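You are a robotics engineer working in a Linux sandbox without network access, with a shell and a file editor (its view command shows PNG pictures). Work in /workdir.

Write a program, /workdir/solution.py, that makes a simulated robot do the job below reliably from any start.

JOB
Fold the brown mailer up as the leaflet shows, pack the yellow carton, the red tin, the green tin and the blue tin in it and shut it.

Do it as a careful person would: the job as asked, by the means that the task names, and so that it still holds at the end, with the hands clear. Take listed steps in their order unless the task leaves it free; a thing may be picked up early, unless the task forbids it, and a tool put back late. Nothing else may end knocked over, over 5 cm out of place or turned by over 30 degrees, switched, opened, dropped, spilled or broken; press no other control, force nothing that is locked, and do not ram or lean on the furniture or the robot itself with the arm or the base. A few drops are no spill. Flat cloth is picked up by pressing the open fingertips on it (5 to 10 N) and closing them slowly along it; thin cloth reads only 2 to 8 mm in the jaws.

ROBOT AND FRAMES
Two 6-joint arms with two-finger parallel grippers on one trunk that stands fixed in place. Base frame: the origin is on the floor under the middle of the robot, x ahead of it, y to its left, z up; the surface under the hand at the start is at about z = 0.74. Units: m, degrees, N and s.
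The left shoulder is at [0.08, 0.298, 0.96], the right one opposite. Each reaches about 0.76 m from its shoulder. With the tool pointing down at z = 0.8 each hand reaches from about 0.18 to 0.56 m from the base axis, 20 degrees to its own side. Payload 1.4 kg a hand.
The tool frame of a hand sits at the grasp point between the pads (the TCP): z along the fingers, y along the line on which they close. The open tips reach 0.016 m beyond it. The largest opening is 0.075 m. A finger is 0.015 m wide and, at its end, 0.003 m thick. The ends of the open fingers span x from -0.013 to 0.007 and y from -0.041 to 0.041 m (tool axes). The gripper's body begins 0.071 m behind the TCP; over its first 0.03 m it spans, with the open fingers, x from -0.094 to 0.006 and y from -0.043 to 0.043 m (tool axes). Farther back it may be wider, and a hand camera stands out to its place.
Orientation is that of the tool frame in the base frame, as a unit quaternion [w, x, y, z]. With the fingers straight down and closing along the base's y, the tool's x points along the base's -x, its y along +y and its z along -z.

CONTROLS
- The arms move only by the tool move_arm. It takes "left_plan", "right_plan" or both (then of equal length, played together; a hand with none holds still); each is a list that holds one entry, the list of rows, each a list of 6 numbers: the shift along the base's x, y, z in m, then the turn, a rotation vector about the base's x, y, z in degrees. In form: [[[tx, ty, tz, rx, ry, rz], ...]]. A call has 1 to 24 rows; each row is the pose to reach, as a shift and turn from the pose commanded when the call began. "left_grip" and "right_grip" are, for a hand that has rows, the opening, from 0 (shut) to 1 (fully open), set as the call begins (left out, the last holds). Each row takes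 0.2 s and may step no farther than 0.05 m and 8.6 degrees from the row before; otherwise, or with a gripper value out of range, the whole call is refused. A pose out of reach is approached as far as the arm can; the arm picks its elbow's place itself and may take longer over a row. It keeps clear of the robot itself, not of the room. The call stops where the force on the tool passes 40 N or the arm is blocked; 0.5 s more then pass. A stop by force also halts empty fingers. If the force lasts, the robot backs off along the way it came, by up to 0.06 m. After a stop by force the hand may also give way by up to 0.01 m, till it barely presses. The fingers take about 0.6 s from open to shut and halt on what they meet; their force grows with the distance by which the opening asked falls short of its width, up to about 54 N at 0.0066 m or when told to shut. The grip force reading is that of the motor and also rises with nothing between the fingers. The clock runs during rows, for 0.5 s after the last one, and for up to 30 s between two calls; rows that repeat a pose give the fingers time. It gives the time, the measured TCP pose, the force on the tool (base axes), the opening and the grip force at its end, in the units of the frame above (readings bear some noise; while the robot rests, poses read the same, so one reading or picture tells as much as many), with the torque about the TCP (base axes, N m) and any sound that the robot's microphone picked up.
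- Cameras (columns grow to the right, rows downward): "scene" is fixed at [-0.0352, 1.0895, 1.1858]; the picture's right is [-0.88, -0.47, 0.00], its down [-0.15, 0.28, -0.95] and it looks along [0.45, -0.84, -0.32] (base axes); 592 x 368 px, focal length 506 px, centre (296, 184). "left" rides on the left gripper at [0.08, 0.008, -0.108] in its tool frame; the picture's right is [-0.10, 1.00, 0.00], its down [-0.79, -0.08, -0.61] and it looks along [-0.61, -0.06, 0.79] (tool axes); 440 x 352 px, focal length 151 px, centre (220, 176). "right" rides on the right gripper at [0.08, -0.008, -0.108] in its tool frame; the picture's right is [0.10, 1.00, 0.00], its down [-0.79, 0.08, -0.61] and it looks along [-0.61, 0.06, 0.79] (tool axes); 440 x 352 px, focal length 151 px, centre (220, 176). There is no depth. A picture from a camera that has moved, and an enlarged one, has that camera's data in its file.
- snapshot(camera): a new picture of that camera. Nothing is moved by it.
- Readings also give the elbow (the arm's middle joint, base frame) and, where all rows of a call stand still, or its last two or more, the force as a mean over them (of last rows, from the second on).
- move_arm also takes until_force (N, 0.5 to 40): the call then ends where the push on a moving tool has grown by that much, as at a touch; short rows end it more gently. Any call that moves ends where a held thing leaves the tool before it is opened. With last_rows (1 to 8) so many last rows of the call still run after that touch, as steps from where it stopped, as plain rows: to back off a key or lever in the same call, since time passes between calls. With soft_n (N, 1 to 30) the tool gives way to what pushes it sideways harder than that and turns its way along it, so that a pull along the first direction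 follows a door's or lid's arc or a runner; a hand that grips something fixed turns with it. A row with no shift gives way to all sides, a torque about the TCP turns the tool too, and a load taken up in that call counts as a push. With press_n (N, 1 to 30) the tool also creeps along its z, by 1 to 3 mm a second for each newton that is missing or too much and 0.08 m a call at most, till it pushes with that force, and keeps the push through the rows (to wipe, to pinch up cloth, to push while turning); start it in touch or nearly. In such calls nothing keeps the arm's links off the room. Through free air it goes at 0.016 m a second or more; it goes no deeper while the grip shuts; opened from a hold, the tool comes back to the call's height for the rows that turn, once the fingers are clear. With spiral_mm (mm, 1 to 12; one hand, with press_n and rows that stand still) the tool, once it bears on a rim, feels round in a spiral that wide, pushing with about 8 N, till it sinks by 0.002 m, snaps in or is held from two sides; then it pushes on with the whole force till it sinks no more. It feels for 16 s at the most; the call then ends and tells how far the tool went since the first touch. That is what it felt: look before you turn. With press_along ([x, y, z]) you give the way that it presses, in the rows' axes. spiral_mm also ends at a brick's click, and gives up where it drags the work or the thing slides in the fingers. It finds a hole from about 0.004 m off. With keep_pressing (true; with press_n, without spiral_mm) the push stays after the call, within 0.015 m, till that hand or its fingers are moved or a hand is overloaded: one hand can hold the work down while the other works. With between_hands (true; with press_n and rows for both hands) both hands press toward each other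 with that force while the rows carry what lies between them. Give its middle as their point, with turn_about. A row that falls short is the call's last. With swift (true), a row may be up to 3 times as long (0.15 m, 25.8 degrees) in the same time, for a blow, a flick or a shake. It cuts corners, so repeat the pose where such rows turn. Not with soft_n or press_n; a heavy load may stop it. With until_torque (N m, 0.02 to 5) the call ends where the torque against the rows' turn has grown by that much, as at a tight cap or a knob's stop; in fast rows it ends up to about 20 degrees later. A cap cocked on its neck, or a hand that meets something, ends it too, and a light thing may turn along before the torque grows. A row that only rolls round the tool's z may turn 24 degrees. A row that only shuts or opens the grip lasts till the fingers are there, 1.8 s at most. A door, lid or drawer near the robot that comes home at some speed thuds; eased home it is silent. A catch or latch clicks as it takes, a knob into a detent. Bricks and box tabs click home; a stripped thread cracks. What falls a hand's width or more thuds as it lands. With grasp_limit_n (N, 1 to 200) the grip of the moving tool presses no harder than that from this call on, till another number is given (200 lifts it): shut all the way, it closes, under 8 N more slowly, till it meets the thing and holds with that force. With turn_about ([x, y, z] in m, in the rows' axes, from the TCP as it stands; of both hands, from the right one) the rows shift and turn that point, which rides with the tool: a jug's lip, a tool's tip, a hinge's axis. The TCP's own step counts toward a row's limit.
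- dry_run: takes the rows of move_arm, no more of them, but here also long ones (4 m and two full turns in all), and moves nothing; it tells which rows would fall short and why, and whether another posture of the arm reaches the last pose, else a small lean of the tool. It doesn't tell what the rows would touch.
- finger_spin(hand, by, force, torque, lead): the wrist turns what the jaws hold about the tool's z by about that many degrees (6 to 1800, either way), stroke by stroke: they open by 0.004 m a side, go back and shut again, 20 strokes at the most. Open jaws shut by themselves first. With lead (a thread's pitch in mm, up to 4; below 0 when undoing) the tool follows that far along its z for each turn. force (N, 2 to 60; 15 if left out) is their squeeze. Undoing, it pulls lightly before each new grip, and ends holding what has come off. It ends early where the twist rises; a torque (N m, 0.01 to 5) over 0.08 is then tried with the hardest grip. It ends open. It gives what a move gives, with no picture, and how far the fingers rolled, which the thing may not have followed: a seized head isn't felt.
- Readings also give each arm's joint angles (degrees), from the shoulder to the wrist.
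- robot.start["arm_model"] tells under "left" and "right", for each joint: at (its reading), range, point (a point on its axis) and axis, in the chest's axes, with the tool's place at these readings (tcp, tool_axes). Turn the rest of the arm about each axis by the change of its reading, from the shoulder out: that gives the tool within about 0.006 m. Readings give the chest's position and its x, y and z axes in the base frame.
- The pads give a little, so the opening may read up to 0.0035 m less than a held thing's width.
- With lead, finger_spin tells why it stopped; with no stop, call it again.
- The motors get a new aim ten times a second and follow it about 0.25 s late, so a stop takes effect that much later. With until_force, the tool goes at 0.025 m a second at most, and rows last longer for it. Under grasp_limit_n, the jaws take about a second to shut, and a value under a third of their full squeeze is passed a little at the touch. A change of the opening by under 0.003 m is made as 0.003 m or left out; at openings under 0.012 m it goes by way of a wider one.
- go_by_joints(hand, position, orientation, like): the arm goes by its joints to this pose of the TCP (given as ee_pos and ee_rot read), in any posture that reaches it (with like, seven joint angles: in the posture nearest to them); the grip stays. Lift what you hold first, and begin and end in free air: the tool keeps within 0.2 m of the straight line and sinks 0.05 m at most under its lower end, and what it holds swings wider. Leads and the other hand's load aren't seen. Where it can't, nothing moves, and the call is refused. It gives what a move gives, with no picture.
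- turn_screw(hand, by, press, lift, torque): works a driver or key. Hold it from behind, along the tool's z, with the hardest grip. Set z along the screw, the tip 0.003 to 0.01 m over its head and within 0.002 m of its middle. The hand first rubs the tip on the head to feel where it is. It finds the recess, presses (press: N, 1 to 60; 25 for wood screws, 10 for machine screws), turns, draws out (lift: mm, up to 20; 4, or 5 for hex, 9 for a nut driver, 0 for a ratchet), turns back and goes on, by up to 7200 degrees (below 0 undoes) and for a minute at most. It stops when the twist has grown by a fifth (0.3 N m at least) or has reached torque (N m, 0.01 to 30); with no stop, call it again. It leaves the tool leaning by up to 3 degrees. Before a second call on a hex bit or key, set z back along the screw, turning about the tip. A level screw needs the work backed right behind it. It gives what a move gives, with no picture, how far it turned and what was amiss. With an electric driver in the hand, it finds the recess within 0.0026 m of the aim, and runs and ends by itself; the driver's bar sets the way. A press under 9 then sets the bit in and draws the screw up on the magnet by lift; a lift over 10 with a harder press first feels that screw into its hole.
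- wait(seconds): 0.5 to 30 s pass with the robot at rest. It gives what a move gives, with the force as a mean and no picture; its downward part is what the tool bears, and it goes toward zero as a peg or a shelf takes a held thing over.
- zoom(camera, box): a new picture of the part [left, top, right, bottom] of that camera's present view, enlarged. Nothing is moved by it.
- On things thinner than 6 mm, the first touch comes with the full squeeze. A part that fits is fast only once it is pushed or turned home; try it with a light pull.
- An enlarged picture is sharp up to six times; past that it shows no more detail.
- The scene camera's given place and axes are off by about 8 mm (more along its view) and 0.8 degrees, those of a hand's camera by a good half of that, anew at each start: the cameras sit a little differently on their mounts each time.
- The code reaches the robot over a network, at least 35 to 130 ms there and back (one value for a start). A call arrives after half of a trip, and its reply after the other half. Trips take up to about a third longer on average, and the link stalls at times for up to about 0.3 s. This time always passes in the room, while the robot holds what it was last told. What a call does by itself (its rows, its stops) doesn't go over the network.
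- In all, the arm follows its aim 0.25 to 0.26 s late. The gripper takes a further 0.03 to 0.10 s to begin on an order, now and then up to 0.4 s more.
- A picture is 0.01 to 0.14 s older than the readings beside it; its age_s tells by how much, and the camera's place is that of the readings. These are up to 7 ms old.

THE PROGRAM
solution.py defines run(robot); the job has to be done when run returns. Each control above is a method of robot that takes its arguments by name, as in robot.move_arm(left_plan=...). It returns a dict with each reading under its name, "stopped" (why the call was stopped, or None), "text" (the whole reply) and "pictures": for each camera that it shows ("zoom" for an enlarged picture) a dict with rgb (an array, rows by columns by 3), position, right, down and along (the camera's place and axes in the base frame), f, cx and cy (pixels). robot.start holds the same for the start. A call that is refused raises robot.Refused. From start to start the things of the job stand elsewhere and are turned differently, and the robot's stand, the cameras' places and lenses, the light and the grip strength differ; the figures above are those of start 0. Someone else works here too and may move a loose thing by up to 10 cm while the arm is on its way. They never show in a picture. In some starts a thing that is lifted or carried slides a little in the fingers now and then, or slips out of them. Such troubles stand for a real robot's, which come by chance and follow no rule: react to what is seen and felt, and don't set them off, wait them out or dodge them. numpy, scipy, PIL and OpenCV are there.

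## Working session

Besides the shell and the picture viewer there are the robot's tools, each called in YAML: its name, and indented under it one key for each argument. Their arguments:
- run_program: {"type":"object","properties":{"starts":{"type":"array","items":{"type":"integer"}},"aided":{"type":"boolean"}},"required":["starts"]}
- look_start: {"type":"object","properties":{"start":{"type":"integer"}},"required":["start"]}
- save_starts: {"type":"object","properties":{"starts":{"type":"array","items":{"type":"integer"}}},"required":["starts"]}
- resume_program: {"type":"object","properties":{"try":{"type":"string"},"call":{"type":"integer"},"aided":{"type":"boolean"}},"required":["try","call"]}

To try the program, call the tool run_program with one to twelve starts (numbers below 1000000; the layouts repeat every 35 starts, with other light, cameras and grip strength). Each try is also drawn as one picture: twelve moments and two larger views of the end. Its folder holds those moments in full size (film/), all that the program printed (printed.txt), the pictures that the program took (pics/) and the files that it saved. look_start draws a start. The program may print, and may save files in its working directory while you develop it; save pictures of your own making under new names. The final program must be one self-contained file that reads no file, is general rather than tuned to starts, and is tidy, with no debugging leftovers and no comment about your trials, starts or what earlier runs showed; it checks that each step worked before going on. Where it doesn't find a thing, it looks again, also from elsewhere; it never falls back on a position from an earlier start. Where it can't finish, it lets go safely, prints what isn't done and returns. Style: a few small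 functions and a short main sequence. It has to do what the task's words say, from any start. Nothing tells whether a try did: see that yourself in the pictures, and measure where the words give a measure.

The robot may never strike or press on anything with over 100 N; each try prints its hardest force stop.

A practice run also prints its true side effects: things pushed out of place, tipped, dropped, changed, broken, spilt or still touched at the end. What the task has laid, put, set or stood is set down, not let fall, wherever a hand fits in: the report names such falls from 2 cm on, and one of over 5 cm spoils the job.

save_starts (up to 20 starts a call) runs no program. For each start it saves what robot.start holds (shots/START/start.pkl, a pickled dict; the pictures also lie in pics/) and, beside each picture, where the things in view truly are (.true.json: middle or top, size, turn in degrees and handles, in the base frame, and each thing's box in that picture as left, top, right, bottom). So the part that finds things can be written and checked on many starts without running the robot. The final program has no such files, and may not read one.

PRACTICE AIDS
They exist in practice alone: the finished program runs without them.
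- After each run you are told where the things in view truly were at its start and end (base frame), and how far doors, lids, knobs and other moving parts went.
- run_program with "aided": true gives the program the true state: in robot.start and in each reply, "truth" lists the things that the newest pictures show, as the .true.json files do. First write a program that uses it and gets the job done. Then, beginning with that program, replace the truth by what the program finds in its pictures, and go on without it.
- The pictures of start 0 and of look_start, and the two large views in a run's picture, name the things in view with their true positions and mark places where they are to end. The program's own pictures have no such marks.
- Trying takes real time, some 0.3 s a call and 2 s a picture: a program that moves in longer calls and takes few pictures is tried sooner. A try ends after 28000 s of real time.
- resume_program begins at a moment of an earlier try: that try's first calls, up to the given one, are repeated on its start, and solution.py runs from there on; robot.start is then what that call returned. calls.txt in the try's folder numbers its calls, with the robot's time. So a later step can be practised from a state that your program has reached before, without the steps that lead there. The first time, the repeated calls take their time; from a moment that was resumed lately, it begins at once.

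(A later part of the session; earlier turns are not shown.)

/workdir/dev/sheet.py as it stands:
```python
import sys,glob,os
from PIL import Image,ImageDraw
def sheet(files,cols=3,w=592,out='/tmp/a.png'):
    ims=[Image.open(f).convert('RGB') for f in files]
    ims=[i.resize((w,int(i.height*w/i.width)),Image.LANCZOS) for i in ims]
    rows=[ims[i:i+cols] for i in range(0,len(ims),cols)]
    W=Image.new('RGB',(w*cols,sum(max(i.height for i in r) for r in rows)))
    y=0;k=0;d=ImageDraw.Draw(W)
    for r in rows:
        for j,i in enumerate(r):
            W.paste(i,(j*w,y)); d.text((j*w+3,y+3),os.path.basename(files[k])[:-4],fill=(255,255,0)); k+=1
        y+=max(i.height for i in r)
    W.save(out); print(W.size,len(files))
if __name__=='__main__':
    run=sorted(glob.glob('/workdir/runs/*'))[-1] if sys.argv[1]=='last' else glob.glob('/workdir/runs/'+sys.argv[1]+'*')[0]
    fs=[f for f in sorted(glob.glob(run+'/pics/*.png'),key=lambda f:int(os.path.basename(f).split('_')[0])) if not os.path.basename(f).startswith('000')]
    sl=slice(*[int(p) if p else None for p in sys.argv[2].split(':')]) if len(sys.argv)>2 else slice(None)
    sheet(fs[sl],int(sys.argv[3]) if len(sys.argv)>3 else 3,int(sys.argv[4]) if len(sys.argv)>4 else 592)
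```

```bash
cd /workdir && cat src/30_vision.py src/60_calibrate.py
```

```text
# ---------------------------------------------------------------- seeing the mailer

def stated_pose(picture):
    R = Rotation.from_matrix(np.array([picture['right'], picture['down'], picture['along']]).T).as_matrix()
    return pose(picture['position'], R)


class View:
    """A picture, the best guess of its camera's pose, and the doubt of that guess (mm, degrees)."""

    def __init__(self, picture, camera=None, doubt=(15, 4)):
        self.guess = self.camera = stated_pose(picture) if camera is None else camera
        self.doubt = np.repeat(doubt, 3)
        self.f, self.centre = picture['f'], np.array([picture['cx'], picture['cy']]) - 0.5
        self.rgb = cv2.GaussianBlur(picture['rgb'].astype(np.float32), (0, 0), 0.7)
        red, _, blue = np.moveaxis(self.rgb, -1, 0)
        self.warmth = (red - blue) / (red + blue + 10)
        self.tone = red - 0.5 * blue
        tins = cv2.dilate((colour_mask(self, 'blue') | colour_mask(self, 'green')).astype(np.uint8), np.ones((5, 5)))
        self.card = (self.warmth > 0.14).astype(np.float32) - ((self.warmth < -0.06) & (tins == 0))

    def project(self, points):
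        local = apply(inv(self.camera), points)
        return self.f * local[..., :2] / np.maximum(local[..., 2:], 1e-3) + self.centre

    def rays(self, pixels):
        flat = (np.asarray(pixels, float) - self.centre) / self.f
        return np.concatenate([flat, np.ones_like(flat[..., :1])], -1) @ self.camera[:3, :3].T

    def on_level(self, pixels, height):
        rays = self.rays(pixels)
        return self.camera[:3, 3] + rays * (height - self.camera[2, 3]) / np.minimum(rays[..., 2:], -1e-3)

    def box_round(self, point, width):
        """The part of the picture that shows this width (m) round a point."""
        size = np.array(self.card.shape[::-1])
        half = size / 2 * np.clip(self.f * width / max(apply(inv(self.camera), point)[2], 0.01) / size[0], 0.12, 1)
        centre = np.clip(self.project(point), half, size - half)
        return [int(edge) for edge in (*centre - half, *centre + half)]

    @staticmethod
    def sample(image, pixels, outside=np.nan):
        return map_coordinates(image, [pixels[..., 1], pixels[..., 0]], order=1, cval=outside)


def outline_in(view, mailer):
    """The mailer's edge points that stand against the background in this view, with their normals in the picture."""
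    frames, eye, points = np.array(list(mailer.frames.values()))[EDGE_PANEL], view.camera[:3, 3], mailer.rim()
    out, face = (frames[:, :3, :3] @ EDGE_NORMAL[..., None])[..., 0], frames[:, :3, 2]
    across = unit(np.cross(np.cross(out, face), points - eye))
    across *= np.sign(dot(across, out))[:, None]
    points = points + CARD / 2 * np.where(EDGE_CREASE[:, None], across, face * np.sign(dot(face, eye - points))[:, None])
    pixels = view.project(points)
    good = (apply(inv(view.camera), points)[:, 2] > 0.03) & np.isfinite(view.sample(view.tone, pixels))
    good[good] = np.isinf(mailer.hits(eye, (points + 0.002 * across)[good]).min(1))
    good[good] = np.isfinite(mailer.hits(eye, (points - 0.004 * across)[good]).min(1))
    along = unit(view.project(points + 0.001 * np.cross(out, face)) - pixels)
    normals = along[:, ::-1] * [1, -1]
    normals *= np.sign(dot(normals, view.project(points + 0.001 * across) - pixels))[:, None]
    return points[good], normals[good], EDGE_PANEL[good]


def edge_misses(view, points, normals, reach):
    """How far along its normal the edge of the card lies from each point (pixels; not a number where none shows)."""
    steps = np.linspace(-reach, reach, 61)
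    line = view.project(points)[:, None] + steps[:, None] * normals[:, None]

    def read(image, shift):
        return view.sample(image, line + shift * normals[:, None])

    card_ends = (read(view.warmth, -3) > 0.1) & (read(view.warmth, 4) < -0.06)
    drop = np.nan_to_num(np.where(card_ends, read(view.tone, -1) - read(view.tone, 1), 0))
    best = (drop * (1 - 0.3 * (steps / reach) ** 2)).argmax(1)
    return np.where((drop.max(1) > 10) & (best > 0) & (best < 60), steps[best], np.nan)


def edge_rows(view, mailer, reach):
    """Misses of the outline, and how they change with the mailer's place, its creases and the camera's pose."""
    points, normals, panels = outline_in(view, mailer)
    misses = edge_misses(view, points, normals, reach)
    points, normals, panels, misses = (a[np.isfinite(misses)] for a in (points, normals, panels, misses))
    local = apply(inv(view.camera), points)
    pull = np.c_[normals, -dot(normals, local[:, :2]) / local[:, 2]] * view.f / local[:, 2:] @ view.camera[:3, :3].T

    def turning(centre, axis):
        return np.radians(dot(pull, np.cross(axis, points - centre)))

    columns = [pull[:, 0] / 1000, pull[:, 1] / 1000, turning(mailer.place[:3, 3], Z)]
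    columns += [turning(mailer.point(name, 0, 0), mailer.way(name, PANELS[name].axis)) * CARRIES[panels, i]
                for i, name in enumerate(HINGES)]
    camera = np.c_[-pull / 1000, np.array([-turning(view.camera[:3, 3], axis) for axis in (X, Y, Z)]).T]
    return misses, np.array(columns).T, camera


def fit_mailer(views, guess, loose=None, slide=(5, 2), reaches=(16, 16, 10, 10, 6, 4, 3, 3)):
    """Fit the mailer and the cameras to the edges in the views.

    loose gives the doubt of crease angles (degrees), slide that of the place (mm, degrees).
    Returns the mailer, with the doubt that is left and the number of edge points that agree.
    """
    doubt = np.r_[slide[0], slide[0], slide[1], [(loose or {}).get(name, 0.01) for name in HINGES],
                  np.ravel([view.doubt for view in views])]
    own, x, mailer = 3 + len(HINGES), np.zeros(len(doubt)), guess
    for reach in reaches:
        firmness, push, agree = np.diag(doubt ** -2.0), -x / doubt ** 2, 0
        for i, view in enumerate(views):
            misses, shape, camera = edge_rows(view, mailer, reach)
            rows = np.zeros((len(misses), len(x)))
            rows[:, :own], rows[:, own + 6 * i:own + 6 * i + 6] = shape, camera
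            scatter, step = max(reach / 4, 0.6), np.zeros(len(x))
            for _ in range(4):
                weights = 0.3 / (scatter ** 2 + (misses - rows @ step) ** 2)
                step = np.linalg.solve(np.diag(doubt ** -2.0) + rows.T * weights @ rows, rows.T @ (weights * misses))
            firmness, push = firmness + rows.T * weights @ rows, push + rows.T @ (weights * misses)
            agree += (np.abs(misses) < 1).sum()
        x += np.linalg.solve(firmness, push)
        mailer = Mailer(shifted(guess.place, np.r_[x[:2] / 1000, 0, 0, 0, x[2]]),
                        {name: guess.angles[name] + change for name, change in zip(HINGES, x[3:])})
        for view, change in zip(views, x[own:].reshape(-1, 6)):
            view.camera = shifted(view.guess, np.r_[change[:3] / 1000, change[3:]])
    left = np.sqrt(np.diag(np.linalg.inv(firmness)))
    mailer.doubt, mailer.agree = dict(zip(['x', 'y', 'yaw'] + HINGES, left)), agree
    return mailer


def silhouette(view, mailer):
    mask, back = np.zeros(view.card.shape, np.uint8), inv(view.camera)
    for name, panel in PANELS.items():
        corners = apply(back @ mailer.frames[name], panel.outline)
        if corners[:, 2].min() < 0.02:
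            corners = [p for a, b in zip(corners, np.roll(corners, -1, 0))
                       for p in [a] * int(a[2] > 0.02) + [a + (b - a) * (0.02 - a[2]) / (b[2] - a[2] + 1e-12)] * int((a[2] > 0.02) != (b[2] > 0.02))]
        if len(corners):
            corners = np.array(corners)
            cv2.fillConvexPoly(mask, np.int32(16 * (view.f * corners[:, :2] / corners[:, 2:] + view.centre)), 1, shift=4)
    return mask


def table_share(views, mailer):
    """How much of what the mailer should hide is seen to be table."""
    seen = np.concatenate([view.card[silhouette(view, mailer) > 0] for view in views])
    return ((seen < 0).sum() + 100) / (np.count_nonzero(seen) + 100)


def match_silhouette(views, guess, spans):
    """Slide the mailer, and turn some creases within their spans, till its silhouettes best cover the card."""
    pixel_areas = [(1000 * np.linalg.norm(view.camera[:3, 3] - guess.place[:3, 3]) / view.f) ** 2 for view in views]

    def score(shape):
        masks = [silhouette(view, shape) for view in views]
        covered = [cv2.mean(view.card, mask)[0] * cv2.countNonZero(mask) for view, mask in zip(views, masks)]
        return np.dot(covered, pixel_areas) - 3 * sum(abs(shape.angles[name] - guess.angles[name]) for name in spans)

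    mailer, ways = guess, np.array([sign * np.eye(6)[i] * size for i, size in ((0, 1), (1, 1), (5, 300)) for sign in (1, -1)])
    for steps in ((0.032, 0.016, 0.008, 0.004), (0.008, 0.004)):
        for step in steps:
            last = None
            while mailer is not last:
                last, mailer = mailer, max([mailer] + [mailer.at(shifted(mailer.place, way * step)) for way in ways], key=score)
        for name, (low, high) in spans.items():
            mailer = max([mailer] + [mailer.folded({name: a}) for a in np.arange(low, high, 4)], key=score)
    return mailer


CELL = 0.005
GRID = np.stack(np.meshgrid(np.arange(-0.3, 1.3, CELL), np.arange(-0.9, 1.0, CELL), TABLE, indexing='ij'), -1)[:, :, 0]


def around(reach):
    span = np.arange(-reach, reach + 1) * CELL
    return np.stack(np.meshgrid(span, span, 0, indexing='ij'), -1)[:, :, 0]


def match_shape(evidence, shape, yaws):
    """The place on the table at which a shape best matches a map of it, and the share that matches."""
    half, found = len(shape) // 2, (-np.inf,)
    for yaw in yaws:
        turned = cv2.warpAffine(shape.astype(np.float32), cv2.getRotationMatrix2D((half, half), float(yaw), 1), shape.shape)
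        _, score, _, (j, i) = cv2.minMaxLoc(cv2.matchTemplate(evidence.astype(np.float32), turned, cv2.TM_CCORR))
        found = max(found, (score, *GRID[i + half, j + half, :2], yaw))
    return on_table(*found[1:]), found[0] / np.abs(shape).sum()


def find_blank(views, yaws=np.arange(-180, 180, 4)):
    """Rough place of the flat blank: the best match of its shape with brown on blue in the views."""
    warmths = [view.sample(view.warmth, view.project(GRID), 0) for view in views]
    beyond = np.min([panel.beyond(around(68)) for panel in PANELS.values()], 0)
    place, share = match_shape(sum((warmth > 0.14) * 1.0 - (warmth < -0.1) for warmth in warmths),
                               np.where(beyond < 0.001, 1, np.where(beyond < 0.04, -1, 0)), yaws)
    return Mailer(place), share


# ---------------------------------------------------------------- seeing the leaflet and the goods

LEAFLET_WIDTH, LEAFLET_HEIGHT, LEAFLET_LEAN = 0.425, 0.27, 0.13
GOODS = {'yellow carton': (0.075, 0.04, 0.022), 'red tin': (0.048, 0.048, 0.02),
         'green tin': (0.048, 0.048, 0.02), 'blue tin': (0.048, 0.048, 0.02)}
COMPASS = np.array([(cosd(a), sind(a)) for a in range(0, 360, 15)])


def find_table(view, inside):
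    """How near to the robot and how far from it the blue table is seen to reach."""
    blue = (view.sample(view.warmth, view.project(GRID), 0) < -0.06).sum(1) > 12
    ends = GRID[~blue, 0, 0]
    return ends[ends < inside].max(initial=0), ends[ends > inside].min(initial=1)


def find_leaflet(view):
    """The pose of the leaflet's lower right corner, from where its white foot meets the blue table."""
    pixels = view.project(GRID)
    warmth, light = view.sample(view.warmth, pixels, np.nan), view.sample(view.rgb[..., 0], pixels, 0)
    table = (warmth < -0.07) & (light > 20)
    paper = (np.abs(warmth - 0.03) < 0.1) & (light > 1.5 * np.median(light[table]))
    x, y, _ = np.moveaxis(around(60), -1, 0)
    strip = (np.abs(x) < 0.018) & (np.abs(y) < LEAFLET_WIDTH / 2 + 0.05)
    shape = strip * np.where((x > 0) & (np.abs(y) < LEAFLET_WIDTH / 2), 1.0, -1.0) * np.where(y < -0.16, 3, 1)
    place, _ = match_shape((paper * 1.0 - table) * (GRID[..., 0] < 0.8) * (GRID[..., 1] > 0), shape, np.arange(-50, 51, 2))
    return place @ pose(-LEAFLET_WIDTH / 2 * Y)


class Item:
    """One of the goods, with the pose of the middle of its foot."""

    def __init__(self, name, place):
        self.name, self.place, self.size, self.round = name, place, np.array(GOODS[name]), 'tin' in name

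    def coloured(self):
        """Corners of the coloured part: all of the carton, or the lid of a tin."""
        rim = COMPASS if self.round else [(1, 1), (1, -1), (-1, -1), (-1, 1)]
        return np.array([(x / 2, y / 2, z) for x, y in rim for z in (0.6 * self.round, 0.97)]) * self.size

    def distance(self, points):
        local = apply(inv(self.place), points)
        beyond = np.abs(local - self.size * Z / 2) - self.size / 2
        if self.round:
            beyond[..., 0] = beyond[..., 1] = (np.hypot(local[..., 0], local[..., 1]) - self.size[0] / 2) / 2 ** 0.5
        return np.linalg.norm(np.maximum(beyond, 0), axis=-1)


def colour_mask(view, name):
    red, green, blue = np.moveaxis(np.log(view.rgb + 8), -1, 0)
    red, blue = red - green, blue - green
    return {'yellow': (blue < -0.62) & (red < 0.35), 'red': (red > 0.48) & (blue > -0.35),
            'green': (red < -0.33) & (blue < -0.05), 'blue': (blue > 0.35) & (red < -0.1)}[name.split()[0]]


def find_item(view, name, height=TABLE):
    """The item that best fits a patch of its colour in the view, and how well (m); None where there is no such patch."""
    mask = colour_mask(view, name)
    count, labels = cv2.connectedComponents(cv2.dilate(mask.astype(np.uint8), np.ones((9, 9))))
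    sizes = np.bincount(labels[mask], minlength=count)
    corners, fits = Item(name, np.eye(4)).coloured(), []
    for label in [label for label in np.argsort(-sizes)[:2] if sizes[label] >= 12]:
        pixels = np.argwhere(mask & (labels == label))[:, ::-1]
        extent, start = (pixels @ COMPASS.T).max(0) + 0.4, view.on_level(pixels.mean(0), height + 0.015)
        scale, ray = apply(inv(view.camera), start)[2] / view.f, view.camera[:3, 3] - start

        def place(x):
            return pose([start[0] + x[0] / 1000, start[1] + x[1] / 1000, height], rot(Z, x[2]))

        def misses(x):
            return np.r_[((view.project(apply(place(x), corners)) @ COMPASS.T).max(0) - extent) * scale * 1000, x[2] * 1e-4]

        for yaw in (0,) if 'tin' in name else (0, 45, 90, 135):
            fit = least_squares(misses, [0, 0, yaw], loss='soft_l1', f_scale=1.5, max_nfev=20)
            fits.append((np.abs(fit.fun).mean() / 1000 + 0.003 * ray @ ray / ray[2], Item(name, place(fit.x))))
    return min(fits, key=lambda fit: fit[0])[::-1] if fits else (None, np.inf)


# ---------------------------------------------------------------- learning where the hands truly are

FINGERTIP = np.array([0.005, 0.0394, 0.0155])
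ERROR_SIZES = np.array([2, 2, 2, 3, 3, 3, 8, 8, 8, 1, 1, 1, 8, 8, 8, 0.5, 0.5, 0.5])


def calibration_postures(cell, arm, count):
    """Postures, as unlike each other as may be, from which the hand's camera sees much of the flat blank."""
    draw = cell.random.uniform
    tools = np.array([cell.mailer.place @ pose([draw(-0.08, 0.15), draw(-0.08, 0.18) * arm.side, draw(0.1, 0.19)],
                                               rot(Y, draw(-30, 25)) @ rot(X, draw(-45, 15) * arm.side)
                                               @ rot(Z, draw(-100, 100)) @ DOWN) for _ in range(1500)])
    joints = arm.joints_for(tools)
    local = inv(tools @ arm.eye) @ cell.mailer.place @ np.c_[EDGE_POINT[~EDGE_CREASE], np.ones((~EDGE_CREASE).sum())].T
    seen = ((np.abs(local[:, 0]) < 1.3 * local[:, 2]) & (local[:, 1] > -local[:, 2]) & (local[:, 1] < 0)).mean(1)
    joints = joints[(joint_room(joints) > 8) & (joints[:, 2] > 40) & (seen > 0.4)][:200]
    joints = joints[cell.gaps(arm, joints) > 0.05]
    chosen = [joints[np.linalg.norm(joints - arm.q, axis=1).argmin()]]
    while len(chosen) < count:
        chosen.append(joints[np.linalg.norm((joints[:, None] - chosen) * [2, 1, 1, 1, 1.5, 0.6], axis=2).min(1).argmax()])
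    ordered = [chosen.pop(0)]
    while chosen:
        ordered.append(chosen.pop(int(np.abs(np.array(chosen) - ordered[-1]).max(1).argmin())))
    return ordered


def fit_arms(cell, sightings):
    """Fit both arms' errors and the blank's place to sightings (arm, joints, camera pose on the blank)."""
    arms, guess = list(cell.arms.values()), cell.mailer.place

    def place(x):
        return shifted(guess, np.r_[x[:2] / 1000, 0, 0, 0, x[2]])

    def misses(x):
        errors = dict(zip(arms, x[3:].reshape(2, -1)))
        rows = [offset(arm.tool_at(q, errors[arm]), place(x) @ camera @ inv(arm.eye)) * np.repeat([1000, 7], 3)
                for arm, q, camera in sightings]
        return np.r_[np.ravel(rows), x[:3] / 30, x[3:] / np.tile(ERROR_SIZES, 2)]

    fit = least_squares(misses, np.r_[0, 0, 0, arms[0].errors, arms[1].errors], loss='soft_l1', f_scale=2, max_nfev=12)
    for arm, errors in zip(arms, fit.x[3:].reshape(2, -1)):
        arm.errors = errors
    cell.mailer = Mailer(place(fit.x))


def fingertip_in(view, expected):
    """The pixel of the grey fingertip that points up against the brown card near the expected pixel."""
    brown = view.rgb[..., 0] - view.rgb[..., 2]
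    finger = (np.abs(view.warmth) < 0.1) & (view.rgb.mean(2) < 150)
    _, labels = cv2.connectedComponents(cv2.morphologyEx(finger.astype(np.uint8), cv2.MORPH_OPEN, np.ones((3, 3))))
    bottom = labels[-2][labels[-2] > 0]
    if not len(bottom):
        return None
    rows, columns = np.nonzero(labels == np.bincount(bottom).argmax())
    top, middle = rows.min(), int(columns[rows <= rows.min() + 4].mean())
    if np.hypot(middle - expected[0], top - expected[1]) > 100 or top < 12 or not 20 < middle < brown.shape[1] - 20:
        return None
    patch = brown[top - 10:top + 12, middle - 16:middle + 17]
    card, grey = np.median(patch[:5]), np.median(patch[-5:, 14:19])
    if card < grey + 35:
        return None
    cover = np.clip((card - patch) / (card - grey) * 1.6 - 0.3, 0, 1)
    depth = cover.sum(0).max()
    end = cover[len(cover) - int(depth):][:6].sum(0)
    return np.array([middle - 16 + end @ np.arange(len(end)) / end.sum(), top + 11.2 - depth])


def find_fingertips(cell, arm):
    """Correct the camera's place on the hand by where it sees the open fingertips against the card."""
    tips, found = FINGERTIP * [[1, 1, 1], [1, -1, 1]], []
    for tip in tips:
        local = apply(inv(arm.mount), tip)
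        u, v = 151 * local[:2] / local[2] + [220, 176]
        view = cell.view(arm, [u - 40, v - 32, u + 40, v + 32])
        view.camera = arm.mount
        pixel = fingertip_in(view, view.project(tip))
        if pixel is None:
            return False
        found.append(unit(view.rays(pixel)))
    aside = [np.eye(3) - np.outer(ray, ray) for ray in found]
    arm.eye = pose(np.linalg.solve(sum(aside), sum(a @ tip for a, tip in zip(aside, tips))), arm.mount[:3, :3])
    return True


def tips_over_card(cell, arm):
    for tip in FINGERTIP * [[1, 1, 1], [1, -1, 1]]:
        around = apply(arm.tool, tip + 0.012 * np.array([X, -X, Y, -Y]))
        if np.isinf(cell.mailer.hits(arm.camera[:3, 3], around).min(1)).any():
            return False
    return True


def learn_arms(cell):
    """Look at the flat blank from many postures, and so learn the errors of both arms."""
    sightings = []
    for arm in cell.arms.values():
        tips_found = False
        for count, q in enumerate(calibration_postures(cell, arm, 9) + calibration_postures(cell, arm, 9)):
            if count >= 9 and tips_found:
                break
            cell.travel(arm, arm.tool_at(q), FULL_GAP)
            view = cell.view(arm, doubt=(15, 4))
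            rough = find_blank([view], angle(*cell.mailer.place[[1, 0], 0]) + np.arange(-10, 11, 2))[0]
            if fit_mailer([view], rough, slide=(0.01, 0.01)).agree > 100:
                sightings.append((arm, arm.q, inv(rough.place) @ view.camera))
                fit_arms(cell, sightings)
            if not tips_found and tips_over_card(cell, arm):
                tips_found = find_fingertips(cell, arm)
        cell.park(arm)
        if not tips_found or sum(sighting[0] is arm for sighting in sightings) < 5:
            return False
    return True


def survey(cell, views):
    cell.mailer, share = find_blank(views)
    if share < 0.3:
        raise Failed('the flat mailer is nowhere to be seen')
    cell.leaflet, cell.table = find_leaflet(cell.scene), find_table(cell.scene, cell.mailer.place[0, 3])


def calibrate(cell):
    """Find the blank, and learn from it the errors of the arms and of the scene camera, provided it lay still."""
    survey(cell, [cell.scene] + [View(cell.robot.start['pictures'][name]) for name in SIDE])
    for arm in cell.arms.values():
        cell.park(arm)
    for _ in range(3):
        cell.scene = View(cell.robot.snapshot(camera='scene')['pictures']['scene'], doubt=(8, 0.8))
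        learnt = learn_arms(cell)
        fit_mailer([cell.scene], cell.mailer, slide=(0.01, 0.01), reaches=(25, 25, 16, 8, 8, 6, 4, 3, 3))
        views = [cell.scene_view()]
        if learnt and within(fit_mailer(views, match_silhouette(views, cell.mailer, {})).place, cell.mailer.place, 0.006, 2):
            cell.leaflet, cell.table = find_leaflet(cell.scene), find_table(cell.scene, cell.mailer.place[0, 3])
            return
        cell.mailer = find_blank([cell.view(arm) for arm in cell.arms.values()])[0]
    raise Failed('the hands could not be found in their own pictures')
```

View /workdir/start0/pics/000_scene.png

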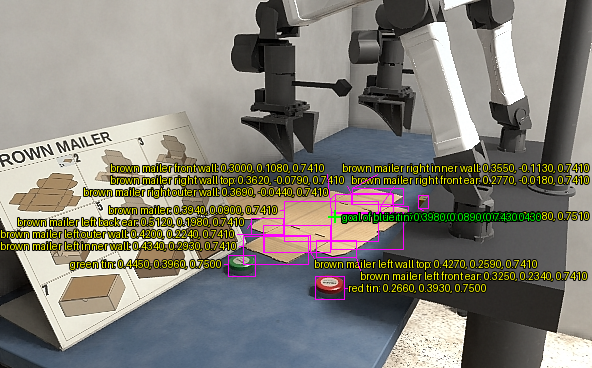

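```bash
cd /workdir && ls runs | tail -12 && for d in runs/074_start7; do echo $d; grep -v -E "approach<|rehearsal" $d/notes.txt | cut -c1-230 | head -150; done
```

```text
070_start14
071_start14
072_start14
073_start14
073_start7
073_start8
074_start0
074_start14
074_start2
074_start6
074_start7
074_start8
runs/074_start7
   learnt True 47 [284.1 -73.4 -30.7] 
     [-1.1 -0.1  0.3  2.6 -0.4  2.7  3.1  0.3 -6.3  0.5 -0.8  0.3  2.9  4.2 -1.5 -0.5 -0.1 -0.1] [2.6 4.8 0.3] 
     [ 1.   0.9  0.3 -2.9  0.2 -2.1 -3.1 -0.3  3.  -0.5 -0.8  0.2  1.1 -2.1  2.7 -0.1 -0.1 -0. ] [-0.7 -1.4  3.9]
== 48 calibrated leaflet [500.2  53.   -4. ] table [185. 775.]  (real 81, waited 65)
   [50] located yellow carton [ 214.2 -378.   -64.7] err [ 8.2 -2. ] z 0.751 tilt 0 red tin [266.8 212.2  -3.4] err [-7.2  6.2] z 0.750 tilt 0 green tin [408.1 227.6   0.9] err [-8.9  7.6] z 0.750 tilt 0 blue tin [ 300.1 -525.3   
   [55] inspect<find_things [284.3 -73.5 -30.8] err [1.3 2.5 1.2] n810 s0.002 
== 55 bring [ 390. -180.  -42.]  (real 91, waited 72)
== 55 move yellow carton [ 214.2 -378.   -64.7] -> [ 380. -600.    0.]  (real 91, waited 72)
   plan right 1 12 [-0.2  0.1 -1. ] [-0.1 -0.1 -1. ]
   [59] located yellow carton [ 210.5 -375.   114.7] err [4.5 1. ] z 0.751 tilt 0
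   [77] located yellow carton [ 379.4 -599.7   44.9] err [13.4  2.3] z 0.751 tilt 0
   [82] inspect<bring [284.3 -73.5 -30.8] err [1.3 2.5 1.2] n772 s0.003 
   [117] inspect<bring [ 314.4 -171.   -43.6] err [2.4 3.  1.4] n817 s0.003 
   [147] inspect<bring [ 373.  -184.5  -46.5] err [3.  3.5 1.5] n883 s0.002 
   [181] inspect<bring [ 386.6 -186.4  -43.5] err [2.6 3.6 1.5] n952 s0.003 
== 181 pry up the right wing right 6  (real 262, waited 234)
   [208] inspect<do [ 385.2 -187.1  -43.8] err [2.2 4.9 1.2] n985 s0.003 RW=14(15)
== 208 pry up the front right 11  (real 295, waited 266)
   [234] inspect<do [ 384.  -186.5  -44.1] err [3.  3.5 0.9] n952 s0.003 front=4(5)
   !!! NOT DONE pry up the front 234
== 234 pry up the front right 8  (real 327, waited 297)
   STOP 247 stopped in row 1 (right hand): the force on the tool passed its limit at 40 N (the readings are from after the stop); the commande pry_up<do<work
   !!! withdraw right Failed('a hand bumped into something')
   [254] inspect<do [ 384.  -187.1  -44.1] err [3.  3.9 0.9] n952 s0.002 front=4
   !!! NOT DONE pry up the front 254
== 254 pry up the front right 8  (real 345, waited 314)
   [281] inspect<do [ 382.9 -186.5  -43.8] err [3.9 2.5 1.2] n903 s0.003 front=19(22)
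== 281 fold up the front wall left 7/10  (real 378, waited 344)
   [316] inspect<do [ 383.7 -186.6  -44. ] err [3.7 2.4 1. ] n1063 s0.002 front=88(90) LFE=-25(-25) RFE=-25
== 316 lift the lid right 10/6  (real 422, waited 387)
   [349] inspect<do [ 386.3 -186.8  -42.8] err [4.3 3.2 1.2] n798 s0.002 back=47 lid=2(1) RW=26(28)
== 349 fold up the back wall right 8/5  (real 474, waited 437)
   [387] inspect<do [ 383.5 -181.6  -43.9] err [4.5 2.4 1.1] n860 s0.002 back=88 LBE=-19(-18) RBE=-17(-18) RW=24(22)
== 387 straighten the right wing right 12/5  (real 525, waited 486)
   [419] inspect<do [ 382.9 -180.7  -43.5] err [3.9 2.3 1.5] n876 s0.002 RW=-2(-3)
== 419 bring [ 375. -190.    8.]  (real 625, waited 525)
   [452] inspect<bring [ 381.3 -189.4  -44.2] err [4.3 2.6 0.8] n964 s0.002 
   [484] inspect<bring [ 375.4 -190.9   -1.4] err [3.4 3.1 1.6] n793 s0.003 
   [517] inspect<bring [ 377.1 -189.8    5. ] err [4.1 3.2 1. ] n829 s0.003 
   [550] inspect<bring [ 376.3 -189.7    5.7] err [3.3 3.3 0.7] n785 s0.002 
== 550 pry up the left inner right 7  (real 774, waited 662)
   [576] inspect<do [ 374.4 -183.6    4.9] err [3.4 3.4 0.9] n824 s0.002 LI=12(15)
== 576 pry up the right inner right 7  (real 808, waited 694)
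   [603] inspect<do [ 374.3 -184.7    5. ] err [3.3 3.3 1. ] n783 s0.002 RI=13(14)
== 603 set the back wall upright left 3/3  (real 841, waited 723)
   [633] inspect<do [ 374.9 -184.7    5. ] err [3.9 3.3 1. ] n841 s0.003 back=88
== 633 bring [390. -70.  16.]  (real 937, waited 760)
== 633 move red tin [266.8 212.2  -3.4] -> [340. 360.   0.]  (real 937, waited 760)
   plan left 12 12 [ 0.  0. -1.] [ 0.  0. -1.]
   [637] located red tin [268.3 209.6  -4.1] err [-5.7  3.6] z 0.750 tilt 0
   [653] located red tin [340.1 360.   -0.5] err [-6.9  5. ] z 0.750 tilt 0
== 653 move green tin [408.1 227.6   0.9] -> [420. 440.   0.]  (real 967, waited 790)
   plan left 12 12 [ 0.  0. -1.] [ 0.  0. -1.]
   [656] located green tin [411.4 225.6  -2.6] err [-5.6  5.6] z 0.750 tilt 0
   [675] located green tin [420.1 438.5  -1.1] err [-7.9  5.5] z 0.750 tilt 0
   [680] inspect<bring [ 375.3 -185.3    5. ] err [4.3 2.7 1. ] n772 s0.003 
   [711] inspect<bring [388.7 -75.4  14.1] err [1.7 4.6 1.1] n835 s0.003 
== 711 bring [ 375. -190.    8.]  (real 1084, waited 842)
   [744] inspect<bring [ 376.7 -171.4    8. ] err [2.7 4.6 1. ] n755 s0.003 
   [779] inspect<bring [ 376.8 -183.9    8.1] err [3.8 4.1 1.1] n788 s0.003 
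== 779 bring [375.  50.   8.]  (real 1233, waited 914)
== 779 move red tin [340.1 360.   -0.5] -> [300. 400.   0.]  (real 1233, waited 914)
   plan left 12 12 [ 0.  0. -1.] [ 0.  0. -1.]
   [783] located red tin [339.1 418.6   7.6] err [-6.9  4.6] z 0.750 tilt 0
   plan left 12 12 [ 0.  0. -1.] [ 0.  0. -1.]
   [786] located red tin [337.1 419.1  -3.2] err [-8.9  5.1] z 0.750 tilt 0
   [803] located red tin [298.5 399.6  -4.8] err [-10.5   3.6] z 0.750 tilt 0
   [808] inspect<bring [ 376.8 -184.5    8.1] err [3.8 3.5 1.1] n829 s0.003 
   [839] inspect<bring [375.3 -51.6   6.7] err [0.3 3.4 0.7] n792 s0.004 
   [873] inspect<bring [378.3  42.3   6.6] err [-0.7  3.3  1.6] n706 s0.004 
== 873 bring [390. -30.  16.]  (real 1400, waited 1013)
   [907] inspect<bring [386.8 -17.1  15.2] err [-0.2  3.9  1.2] n811 s0.003 
   [939] inspect<bring [389.9 -27.   15.8] err [-0.1  4.   0.8] n814 s0.003 
== 939 turn in the left back ear left -2/8  (real 1479, waited 1085)
   [971] inspect<do [389.9 -27.6  15.7] err [0.9 3.4 0.7] n813 s0.004 back=77 LBE=83(86)
== 971 turn in the left front ear left 5/6  (real 1523, waited 1126)
   !!! withdraw left Failed('the card does not give way')
   [1000] inspect<do [389.9 -27.2  15.7] err [-0.1  3.8  0.7] n842 s0.005 front=89 LFE=24(25)
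   !!! NOT DONE turn in the left front ear 1000
== 1000 turn in the left front ear left 7/5  (real 1556, waited 1155)
   [1034] inspect<do [390.1 -27.7  15.7] err [0.1 3.3 0.7] n809 s0.004 front=82 LFE=84(83)
== 1034 bring [390. -70.   1.]  (real 1615, waited 1198)
   [1067] inspect<bring [391.6 -63.4   3.8] err [1.6 3.6 0.8] n891 s0.003 
   item seen elsewhere green tin [420.1 438.5  -1.1] [419.6 413.2   0.5]
   [1099] inspect<bring [392.2 -66.6   3.2] err [1.2 3.4 1.2] n874 s0.002 
== 1099 turn in the right back ear right 6/7  (real 1691, waited 1268)
   [1135] inspect<do [392.4 -66.6   3.2] err [1.4 4.4 1.2] n800 s0.004 back=78 RBE=83(88)
== 1135 turn in the right front ear right 6/6  (real 1737, waited 1311)
   [1170] inspect<do [392.8 -66.5   3.1] err [1.8 4.5 1.1] n732 s0.003 front=73 LBE=82(86) RFE=85(85)
== 1170 bring [390. -70.   1.]  (real 1787, waited 1353)
== 1170 bring [ 390. -110.    1.]  (real 1798, waited 1353)
   [1202] inspect<bring [ 389.7 -106.4    1. ] err [1.7 3.6 1. ] n735 s0.003 
== 1202 bring [390. -30.   1.]  (real 1843, waited 1389)
   item seen elsewhere green tin [419.6 413.2   0.5] [418.4 438.5  -1.5]
   [1234] inspect<bring [389.5 -44.5   0.3] err [0.5 4.5 1.3] n717 s0.004 
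   [1267] inspect<bring [391.1 -35.7   0.8] err [0.1 3.3 0.8] n758 s0.004 
== 1267 set the back wall upright right -2/7  (real 1910, waited 1451)
   [1298] inspect<do [391.2 -35.5   0.8] err [0.2 3.5 0.8] n759 s0.004 back=90
== 1298 set the front wall upright right 12/3  (real 1951, waited 1488)
   [1330] inspect<do [391.3 -35.4   0.8] err [0.3 4.6 0.8] n824 s0.004 front=86 RFE=80(85) RBE=83(87)
== 1330 raise the left side left 7/5  (real 1991, waited 1526)
   [1366] inspect<do [391.6 -34.1   0.6] err [0.6 4.9 0.6] n690 s0.005 LO=48(48) LT=48(49) LI=22(22) RFE=78(85)
== 1366 roll over the left side left 0/5  (real 2036, waited 1569)
   SOUND 1400 heard: click, click press_down<roll_side<do
   [1410] inspect<do [391.6 -35.6   0.5] err [0.6 3.4 0.5] n941 s0.004 LFE=81(90) LO=92 LT=100(93) LI=87 RFE=76(85)
== 1410 raise the right side right 4/5  (real 2087, waited 1617)
   [1428] take<do [393.  -34.5   0.3] err [1.  4.5 1.3] n423 s0.003 lid=-5(-1) LI=90(86) RFE=75(85)
   [1453] inspect<do [392.8 -33.9   0. ] err [0.8 5.1 1. ] n764 s0.004 RFE=75(87) RO=48(48) RT=38(43) RI=28(25)
== 1453 roll over the right side right -3/4  (real 2145, waited 1674)
   [1467] take<do [393.4 -32.5   0.3] err [0.4 6.5 1.3] n399 s0.003 RFE=75(87)
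   SOUND 1486 heard: click, click press_down<roll_side<do
   [1497] inspect<do [394.1 -33.4   0.2] err [1.1 4.6 1.2] n886 s0.003 RBE=86(90) RO=90(90) RT=76(94) RI=90(86)
== 1497 move yellow carton [ 379.4 -599.7   44.9] -> [396.3 -89.4   0.2]  (real 2205, waited 1732)
   plan right 12 8 [ 0.4  0.4 -0.8] [ 0.5 -0.2 -0.8]
   [1502] located yellow carton [ 380.6 -597.1   45.8] err [14.6  4.9] z 0.751 tilt 0
   SOUND 1511 heard: thud travel<move_item<pack
   STOP 1511 stopped in row 24 (right hand): the held thing left the tool; the commanded pose is now the measured one travel<move_item<pack
   [1520] located yellow carton [ 532.9 -226.9    4.1] err [5.9 8.1] z 0.751 tilt 0
   plan right 12 8 [ 0.5  0.  -0.8] [ 0.5 -0.2 -0.8]
   [1523] located yellow carton [ 535.  -228.9    5.7] err [8.  6.1] z 0.751 tilt 0
   [1540] located yellow carton [393.4 -86.9   0.9] err [2.4 4.1] z 0.754 tilt 0
== 1540 move red tin [298.5 399.6  -4.8] -> [371.9  18.5   0.2]  (real 2254, waited 1778)
   plan left 12 8 [ 0.1  0.2 -1. ] [ 0.2  0.2 -0.9]
   [1544] located red tin [300.  401.4   5.6] err [-9.   5.4] z 0.750 tilt 0
   [1561] located red tin [371.2  17.1  -0.4] err [-1.8  3.1] z 0.753 tilt 0
== 1561 move green tin [418.4 438.5  -1.5] -> [423.   -2.3   0.2]  (real 2280, waited 1804)
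   plan left 12 7 [ 0.7 -0.  -0.7] [ 0.7  0.  -0.7]
   [1565] located green tin [421.2 440.1   3.8] err [-6.8  7.1] z 0.750 tilt 0
   [1583] located green tin [418.3  -3.   -5. ] err [-1.7  5. ] z 0.753 tilt 0
== 1583 move blue tin [ 300.1 -525.3    1.6] -> [381.1 -38.5   0.2]  (real 2303, waited 1826)
   plan right 12 1 [ 0.4  0.  -0.9] [ 0.3  0.3 -0.9]
   [1587] located blue tin [ 300.  -521.    -6.9] err [11.  2.] z 0.750 tilt 0
   [1606] located blue tin [382.5 -39.5   1.5] err [2.5 4.5] z 0.753 tilt 0
   [1611] inspect<pack [393.9 -33.   -1.4] err [0.9 3.  0.6] n833 s0.019 RT=90(94)
== 1611 bring [393.9 -33.   -1.4]  (real 2334, waited 1854)
== 1611 fold the left wing left 8/5  (real 2334, waited 1854)
   [1629] take<do [393.2 -33.2  -1.4] err [0.2 2.8 0.6] n503 s0.014 RT=90(94) RI=90(86)
   [1657] inspect<do [393.8 -37.5  -1.7] err [1.8 0.5 1.3] n903 s0.020 LW=97(101) RI=90(86)
== 1657 fold the right wing right 12/5  (real 2405, waited 1922)
   [1672] take<do [394.7 -36.1  -1.4] err [0.7 2.9 1.6] n470 s0.014 LW=97(101) RI=90(86)
   [1698] inspect<do [394.7 -35.5  -1.5] err [0.7 2.5 1.5] n921 s0.020 LW=98(101) RW=90(92) RI=90(86)
== 1698 fold the tuck right 10/-1  (real 2476, waited 1991)
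   [1714] take<do [395.1 -32.5  -1.4] err [1.1 5.5 1.6] n340 s0.010 LW=98(101) RI=90(86)
   [1735] inspect<do [396.8 -36.   -0.9] err [1.8 2.  1.1] n1049 s0.022 lid=0(-2) tuck=62(60) LW=97(101)
== 1735 bring [360. -30. -40.]  (real 2551, waited 2065)
   poor fit 0.069 [395.8 -31.3  -1.1] front=90 back=90 lid=2 tuck=62 LFE=90 LBE=90 LW=97 LO=90 LT=90 LI=90 RFE=90 RBE=90 RW=88 RO=90 RT=90 RI=90
Traceback (most recent call last):
  File "solution.py", line 2093, in _
    mark(cell, f'bring {xyyaw(goal)}'); return old(cell, goal)
                                               ~~~^^^^^^^^^^^^
```

```bash
cd /workdir && cat dev/ed.py dev/lib.py dev/ang.py dev/show.py dev/feas.py
```

```text
def edit(p,*pairs):
    p='/workdir/'+p; s=open(p).read()
    for a,b in pairs:
        assert s.count(a)==1,(p,s.count(a),a[:60])
        s=s.replace(a,b)
    open(p,'w').write(s)
def between(p,a,b,new):
    p='/workdir/'+p; s=open(p).read(); i=s.index(a); j=s.index(b,i) if b else len(s)
    open(p,'w').write(s[:i]+new+s[j:])
import glob,pickle,json,sys,os
for f in sorted(glob.glob('/workdir/src/*.py')): exec(open(f).read())
from PIL import Image
np.set_printoptions(precision=2,suppress=True,linewidth=200)
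def rundir(run):
    return sorted(glob.glob('/workdir/runs/*'))[-1] if run=='last' else glob.glob('/workdir/runs/'+run+'*')[0]
def load(run='last'):
    return pickle.load(open(rundir(run)+'/log.pkl','rb'))
def shot(s):
    d=pickle.load(open(f'/workdir/shots/{s}/start.pkl','rb')); T={}
    for c in ('scene','left','right'):
        for t in json.load(open(f'/workdir/shots/{s}/pics/000_{c}.true.json'))['things']: T[t['name']]=t
    return d,T
def xyyaw(T): return np.array([T[0,3]*1000,T[1,3]*1000,angle(T[1,0],T[0,0])])
def why_not(cell, arm, ways, shapes, gap=0, touched=(), ignored=(), beside=None, count=1, depth=0.03, top=6):
    cost, tools = (np.array(column) for column in zip(*ways)); joints = arm.joints_for(tools); reach = joint_room(joints).min(1)
    keep=np.nonzero(reach>3)[0][:1500]; print(len(ways),'ways',len(keep),'in reach; best reach',reach.max())
    if not len(keep):
        i=reach.argmax(); print(joints[i]); return []
    cats={}
    for step,shape in enumerate(shapes):
        centres, radii = balls = arm.balls(joints[keep, step], np.broadcast_to(gap,len(shapes))[step])
        back = np.r_[np.tile(TIP[2] - FINGER[:, 2], 2), np.ones(len(radii) - 2 * len(FINGER))]
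        g={'fixed':cell.fixed_gaps(balls),'table':(centres[..., 2] - TABLE - radii)[:, back > 0.03].min(1) * 2}
        for n in PANELS:
            if n in ignored: continue
            m=back>depth if n in touched else back>-1
            g[n]=(shape.clearance(centres[:,m],[n])-radii[m]).min(1)
        if beside is not None: g['beside']=(ball_gaps(coarse(balls), beside) - 0.014) / 2
        for k,v in g.items(): cats[k,step]=v
    keys=list(cats); A=np.array([cats[k] for k in keys])*1000
    for j in np.argsort(-A.min(0))[:top]:
        o=np.argsort(A[:,j])[:4]; print(keep[j],'cost',cost[keep[j]],'reach %.0f'%reach[keep[j]],tools[keep[j],0,:3,2],tools[keep[j],0,:3,0],[(keys[i],round(A[i,j],1)) for i in o])
    return []
def state(run,n):
    s=pickle.load(open(f'{rundir(run)}/state_{n}.pkl','rb')); cell=Cell.__new__(Cell); cell.__dict__.update(s['rest'])
    def make(cls,d):
        o=cls.__new__(cls); o.__dict__.update(d); return o
    cell.arms={h:make(Arm,d) for h,d in s['arms'].items()}; cell.scene=make(View,s['scene']); cell.mailer=Mailer(*s['mailer'])
    cell.items={k:make(Item,d) for k,d in s['items'].items()}
    return cell
def fmt(a): return ' '.join(f'{k}={v:.0f}' for k,v in a.items() if abs(v)>1.5)
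exec(open('/workdir/dev/lib.py').read())
TRUE_NAMES = {'front wall': 'front', 'back wall': 'back', 'lid': 'lid'}
for _s in SIDE:
    TRUE_NAMES.update({_s + ' front ear': _s + ' front ear', _s + ' back ear': _s + ' back ear', _s + ' lid wing': _s + ' wing',
                       _s + ' outer wall': _s + ' outer', _s + ' wall top': _s + ' top', _s + ' inner wall': _s + ' inner'})
def short(n): return ''.join(w[0] for w in n.split()).upper() if ' ' in n else n
L=load(sys.argv[1]); a,b=map(int,sys.argv[2:4]); t={}; last=None
for e in L+[None]:
    if e and e['name'] in('snapshot','zoom') and a<=e['n']<=b:
        t.update({short(TRUE_NAMES.get(x['name'][13:],'tuck')):x['now'] for x in e['r'].get('truth') or [] if 'now' in x}); last=e['n']
    elif t:
        print(last,' '.join(f'{k}={v:.0f}' for k,v in sorted(t.items()) if len(sys.argv)<5 or k in sys.argv[4:])); t={}
exec(open('/workdir/dev/t9.py').read().split("if __name__")[0])
sys.path.insert(0,'/workdir/dev')
from sheet import sheet
L,fs=pics_of(sys.argv[1]); a,b=map(int,sys.argv[2:4]); cams=sys.argv[4].split(',') if len(sys.argv)>4 and sys.argv[4]!='all' else None
sel=[(e,f) for e,f in zip(L,fs) if a<=e['n']<=b and (cams is None or e['kw']['camera'] in cams)]
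print([(e['n'],os.path.basename(f)) for e,f in sel])
sheet([f for e,f in sel],int(sys.argv[5]) if len(sys.argv)>5 else 3,int(sys.argv[6]) if len(sys.argv)>6 else 520)
exec(open('/workdir/dev/lib.py').read())
import time
class Fake:
    def __init__(s,start): s.start=start
def blank_cell(s=14):
    d,T=shot(s); cell=Cell(Fake(d)); cell.leaflet=on_table(2,2,0); return cell
STAGES={'end':END_WALLS,'side':SIDE_WALLS,'flaps':FLAPS,'lid':LID}
def angles_before(stage):
    a={}
    for k,folds in STAGES.items():
        if k==stage: return a
        for f in folds: a|=f.leaves|dict.fromkeys(f.locks,90)
        if k=='end': a|={'front':84,'back':84,'lid':0}
def scores(cell,stage,place,only=None):
    cell.mailer=Mailer(place,angles_before(stage)); out=[]; ts=[]
    for i,f in enumerate(STAGES[stage]):
        if only is None or i in only:
            t=time.time(); p=f.plan(cell); ts.append(time.time()-t)
            out.append('   --    ' if p is None else f'{p[1].arm.name[0]}{p[1].score:3.0f}'+(f'/{p[2].score:3.0f} ' if p[2] else '     '))
        cell.mailer=cell.mailer.folded(f.leaves|dict.fromkeys(f.locks,90))
    return ' '.join(out),np.array(ts)
if __name__=='__main__':
    cell=blank_cell()
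    for stage,p in (('end',(0.39,-0.06,-36)),('side',(0.39,-0.06,0)),('flaps',(0.37,-0.05,0)),('lid',(0.35,-0.02,-30))):
        print(stage,*scores(cell,stage,on_table(*p)))
```

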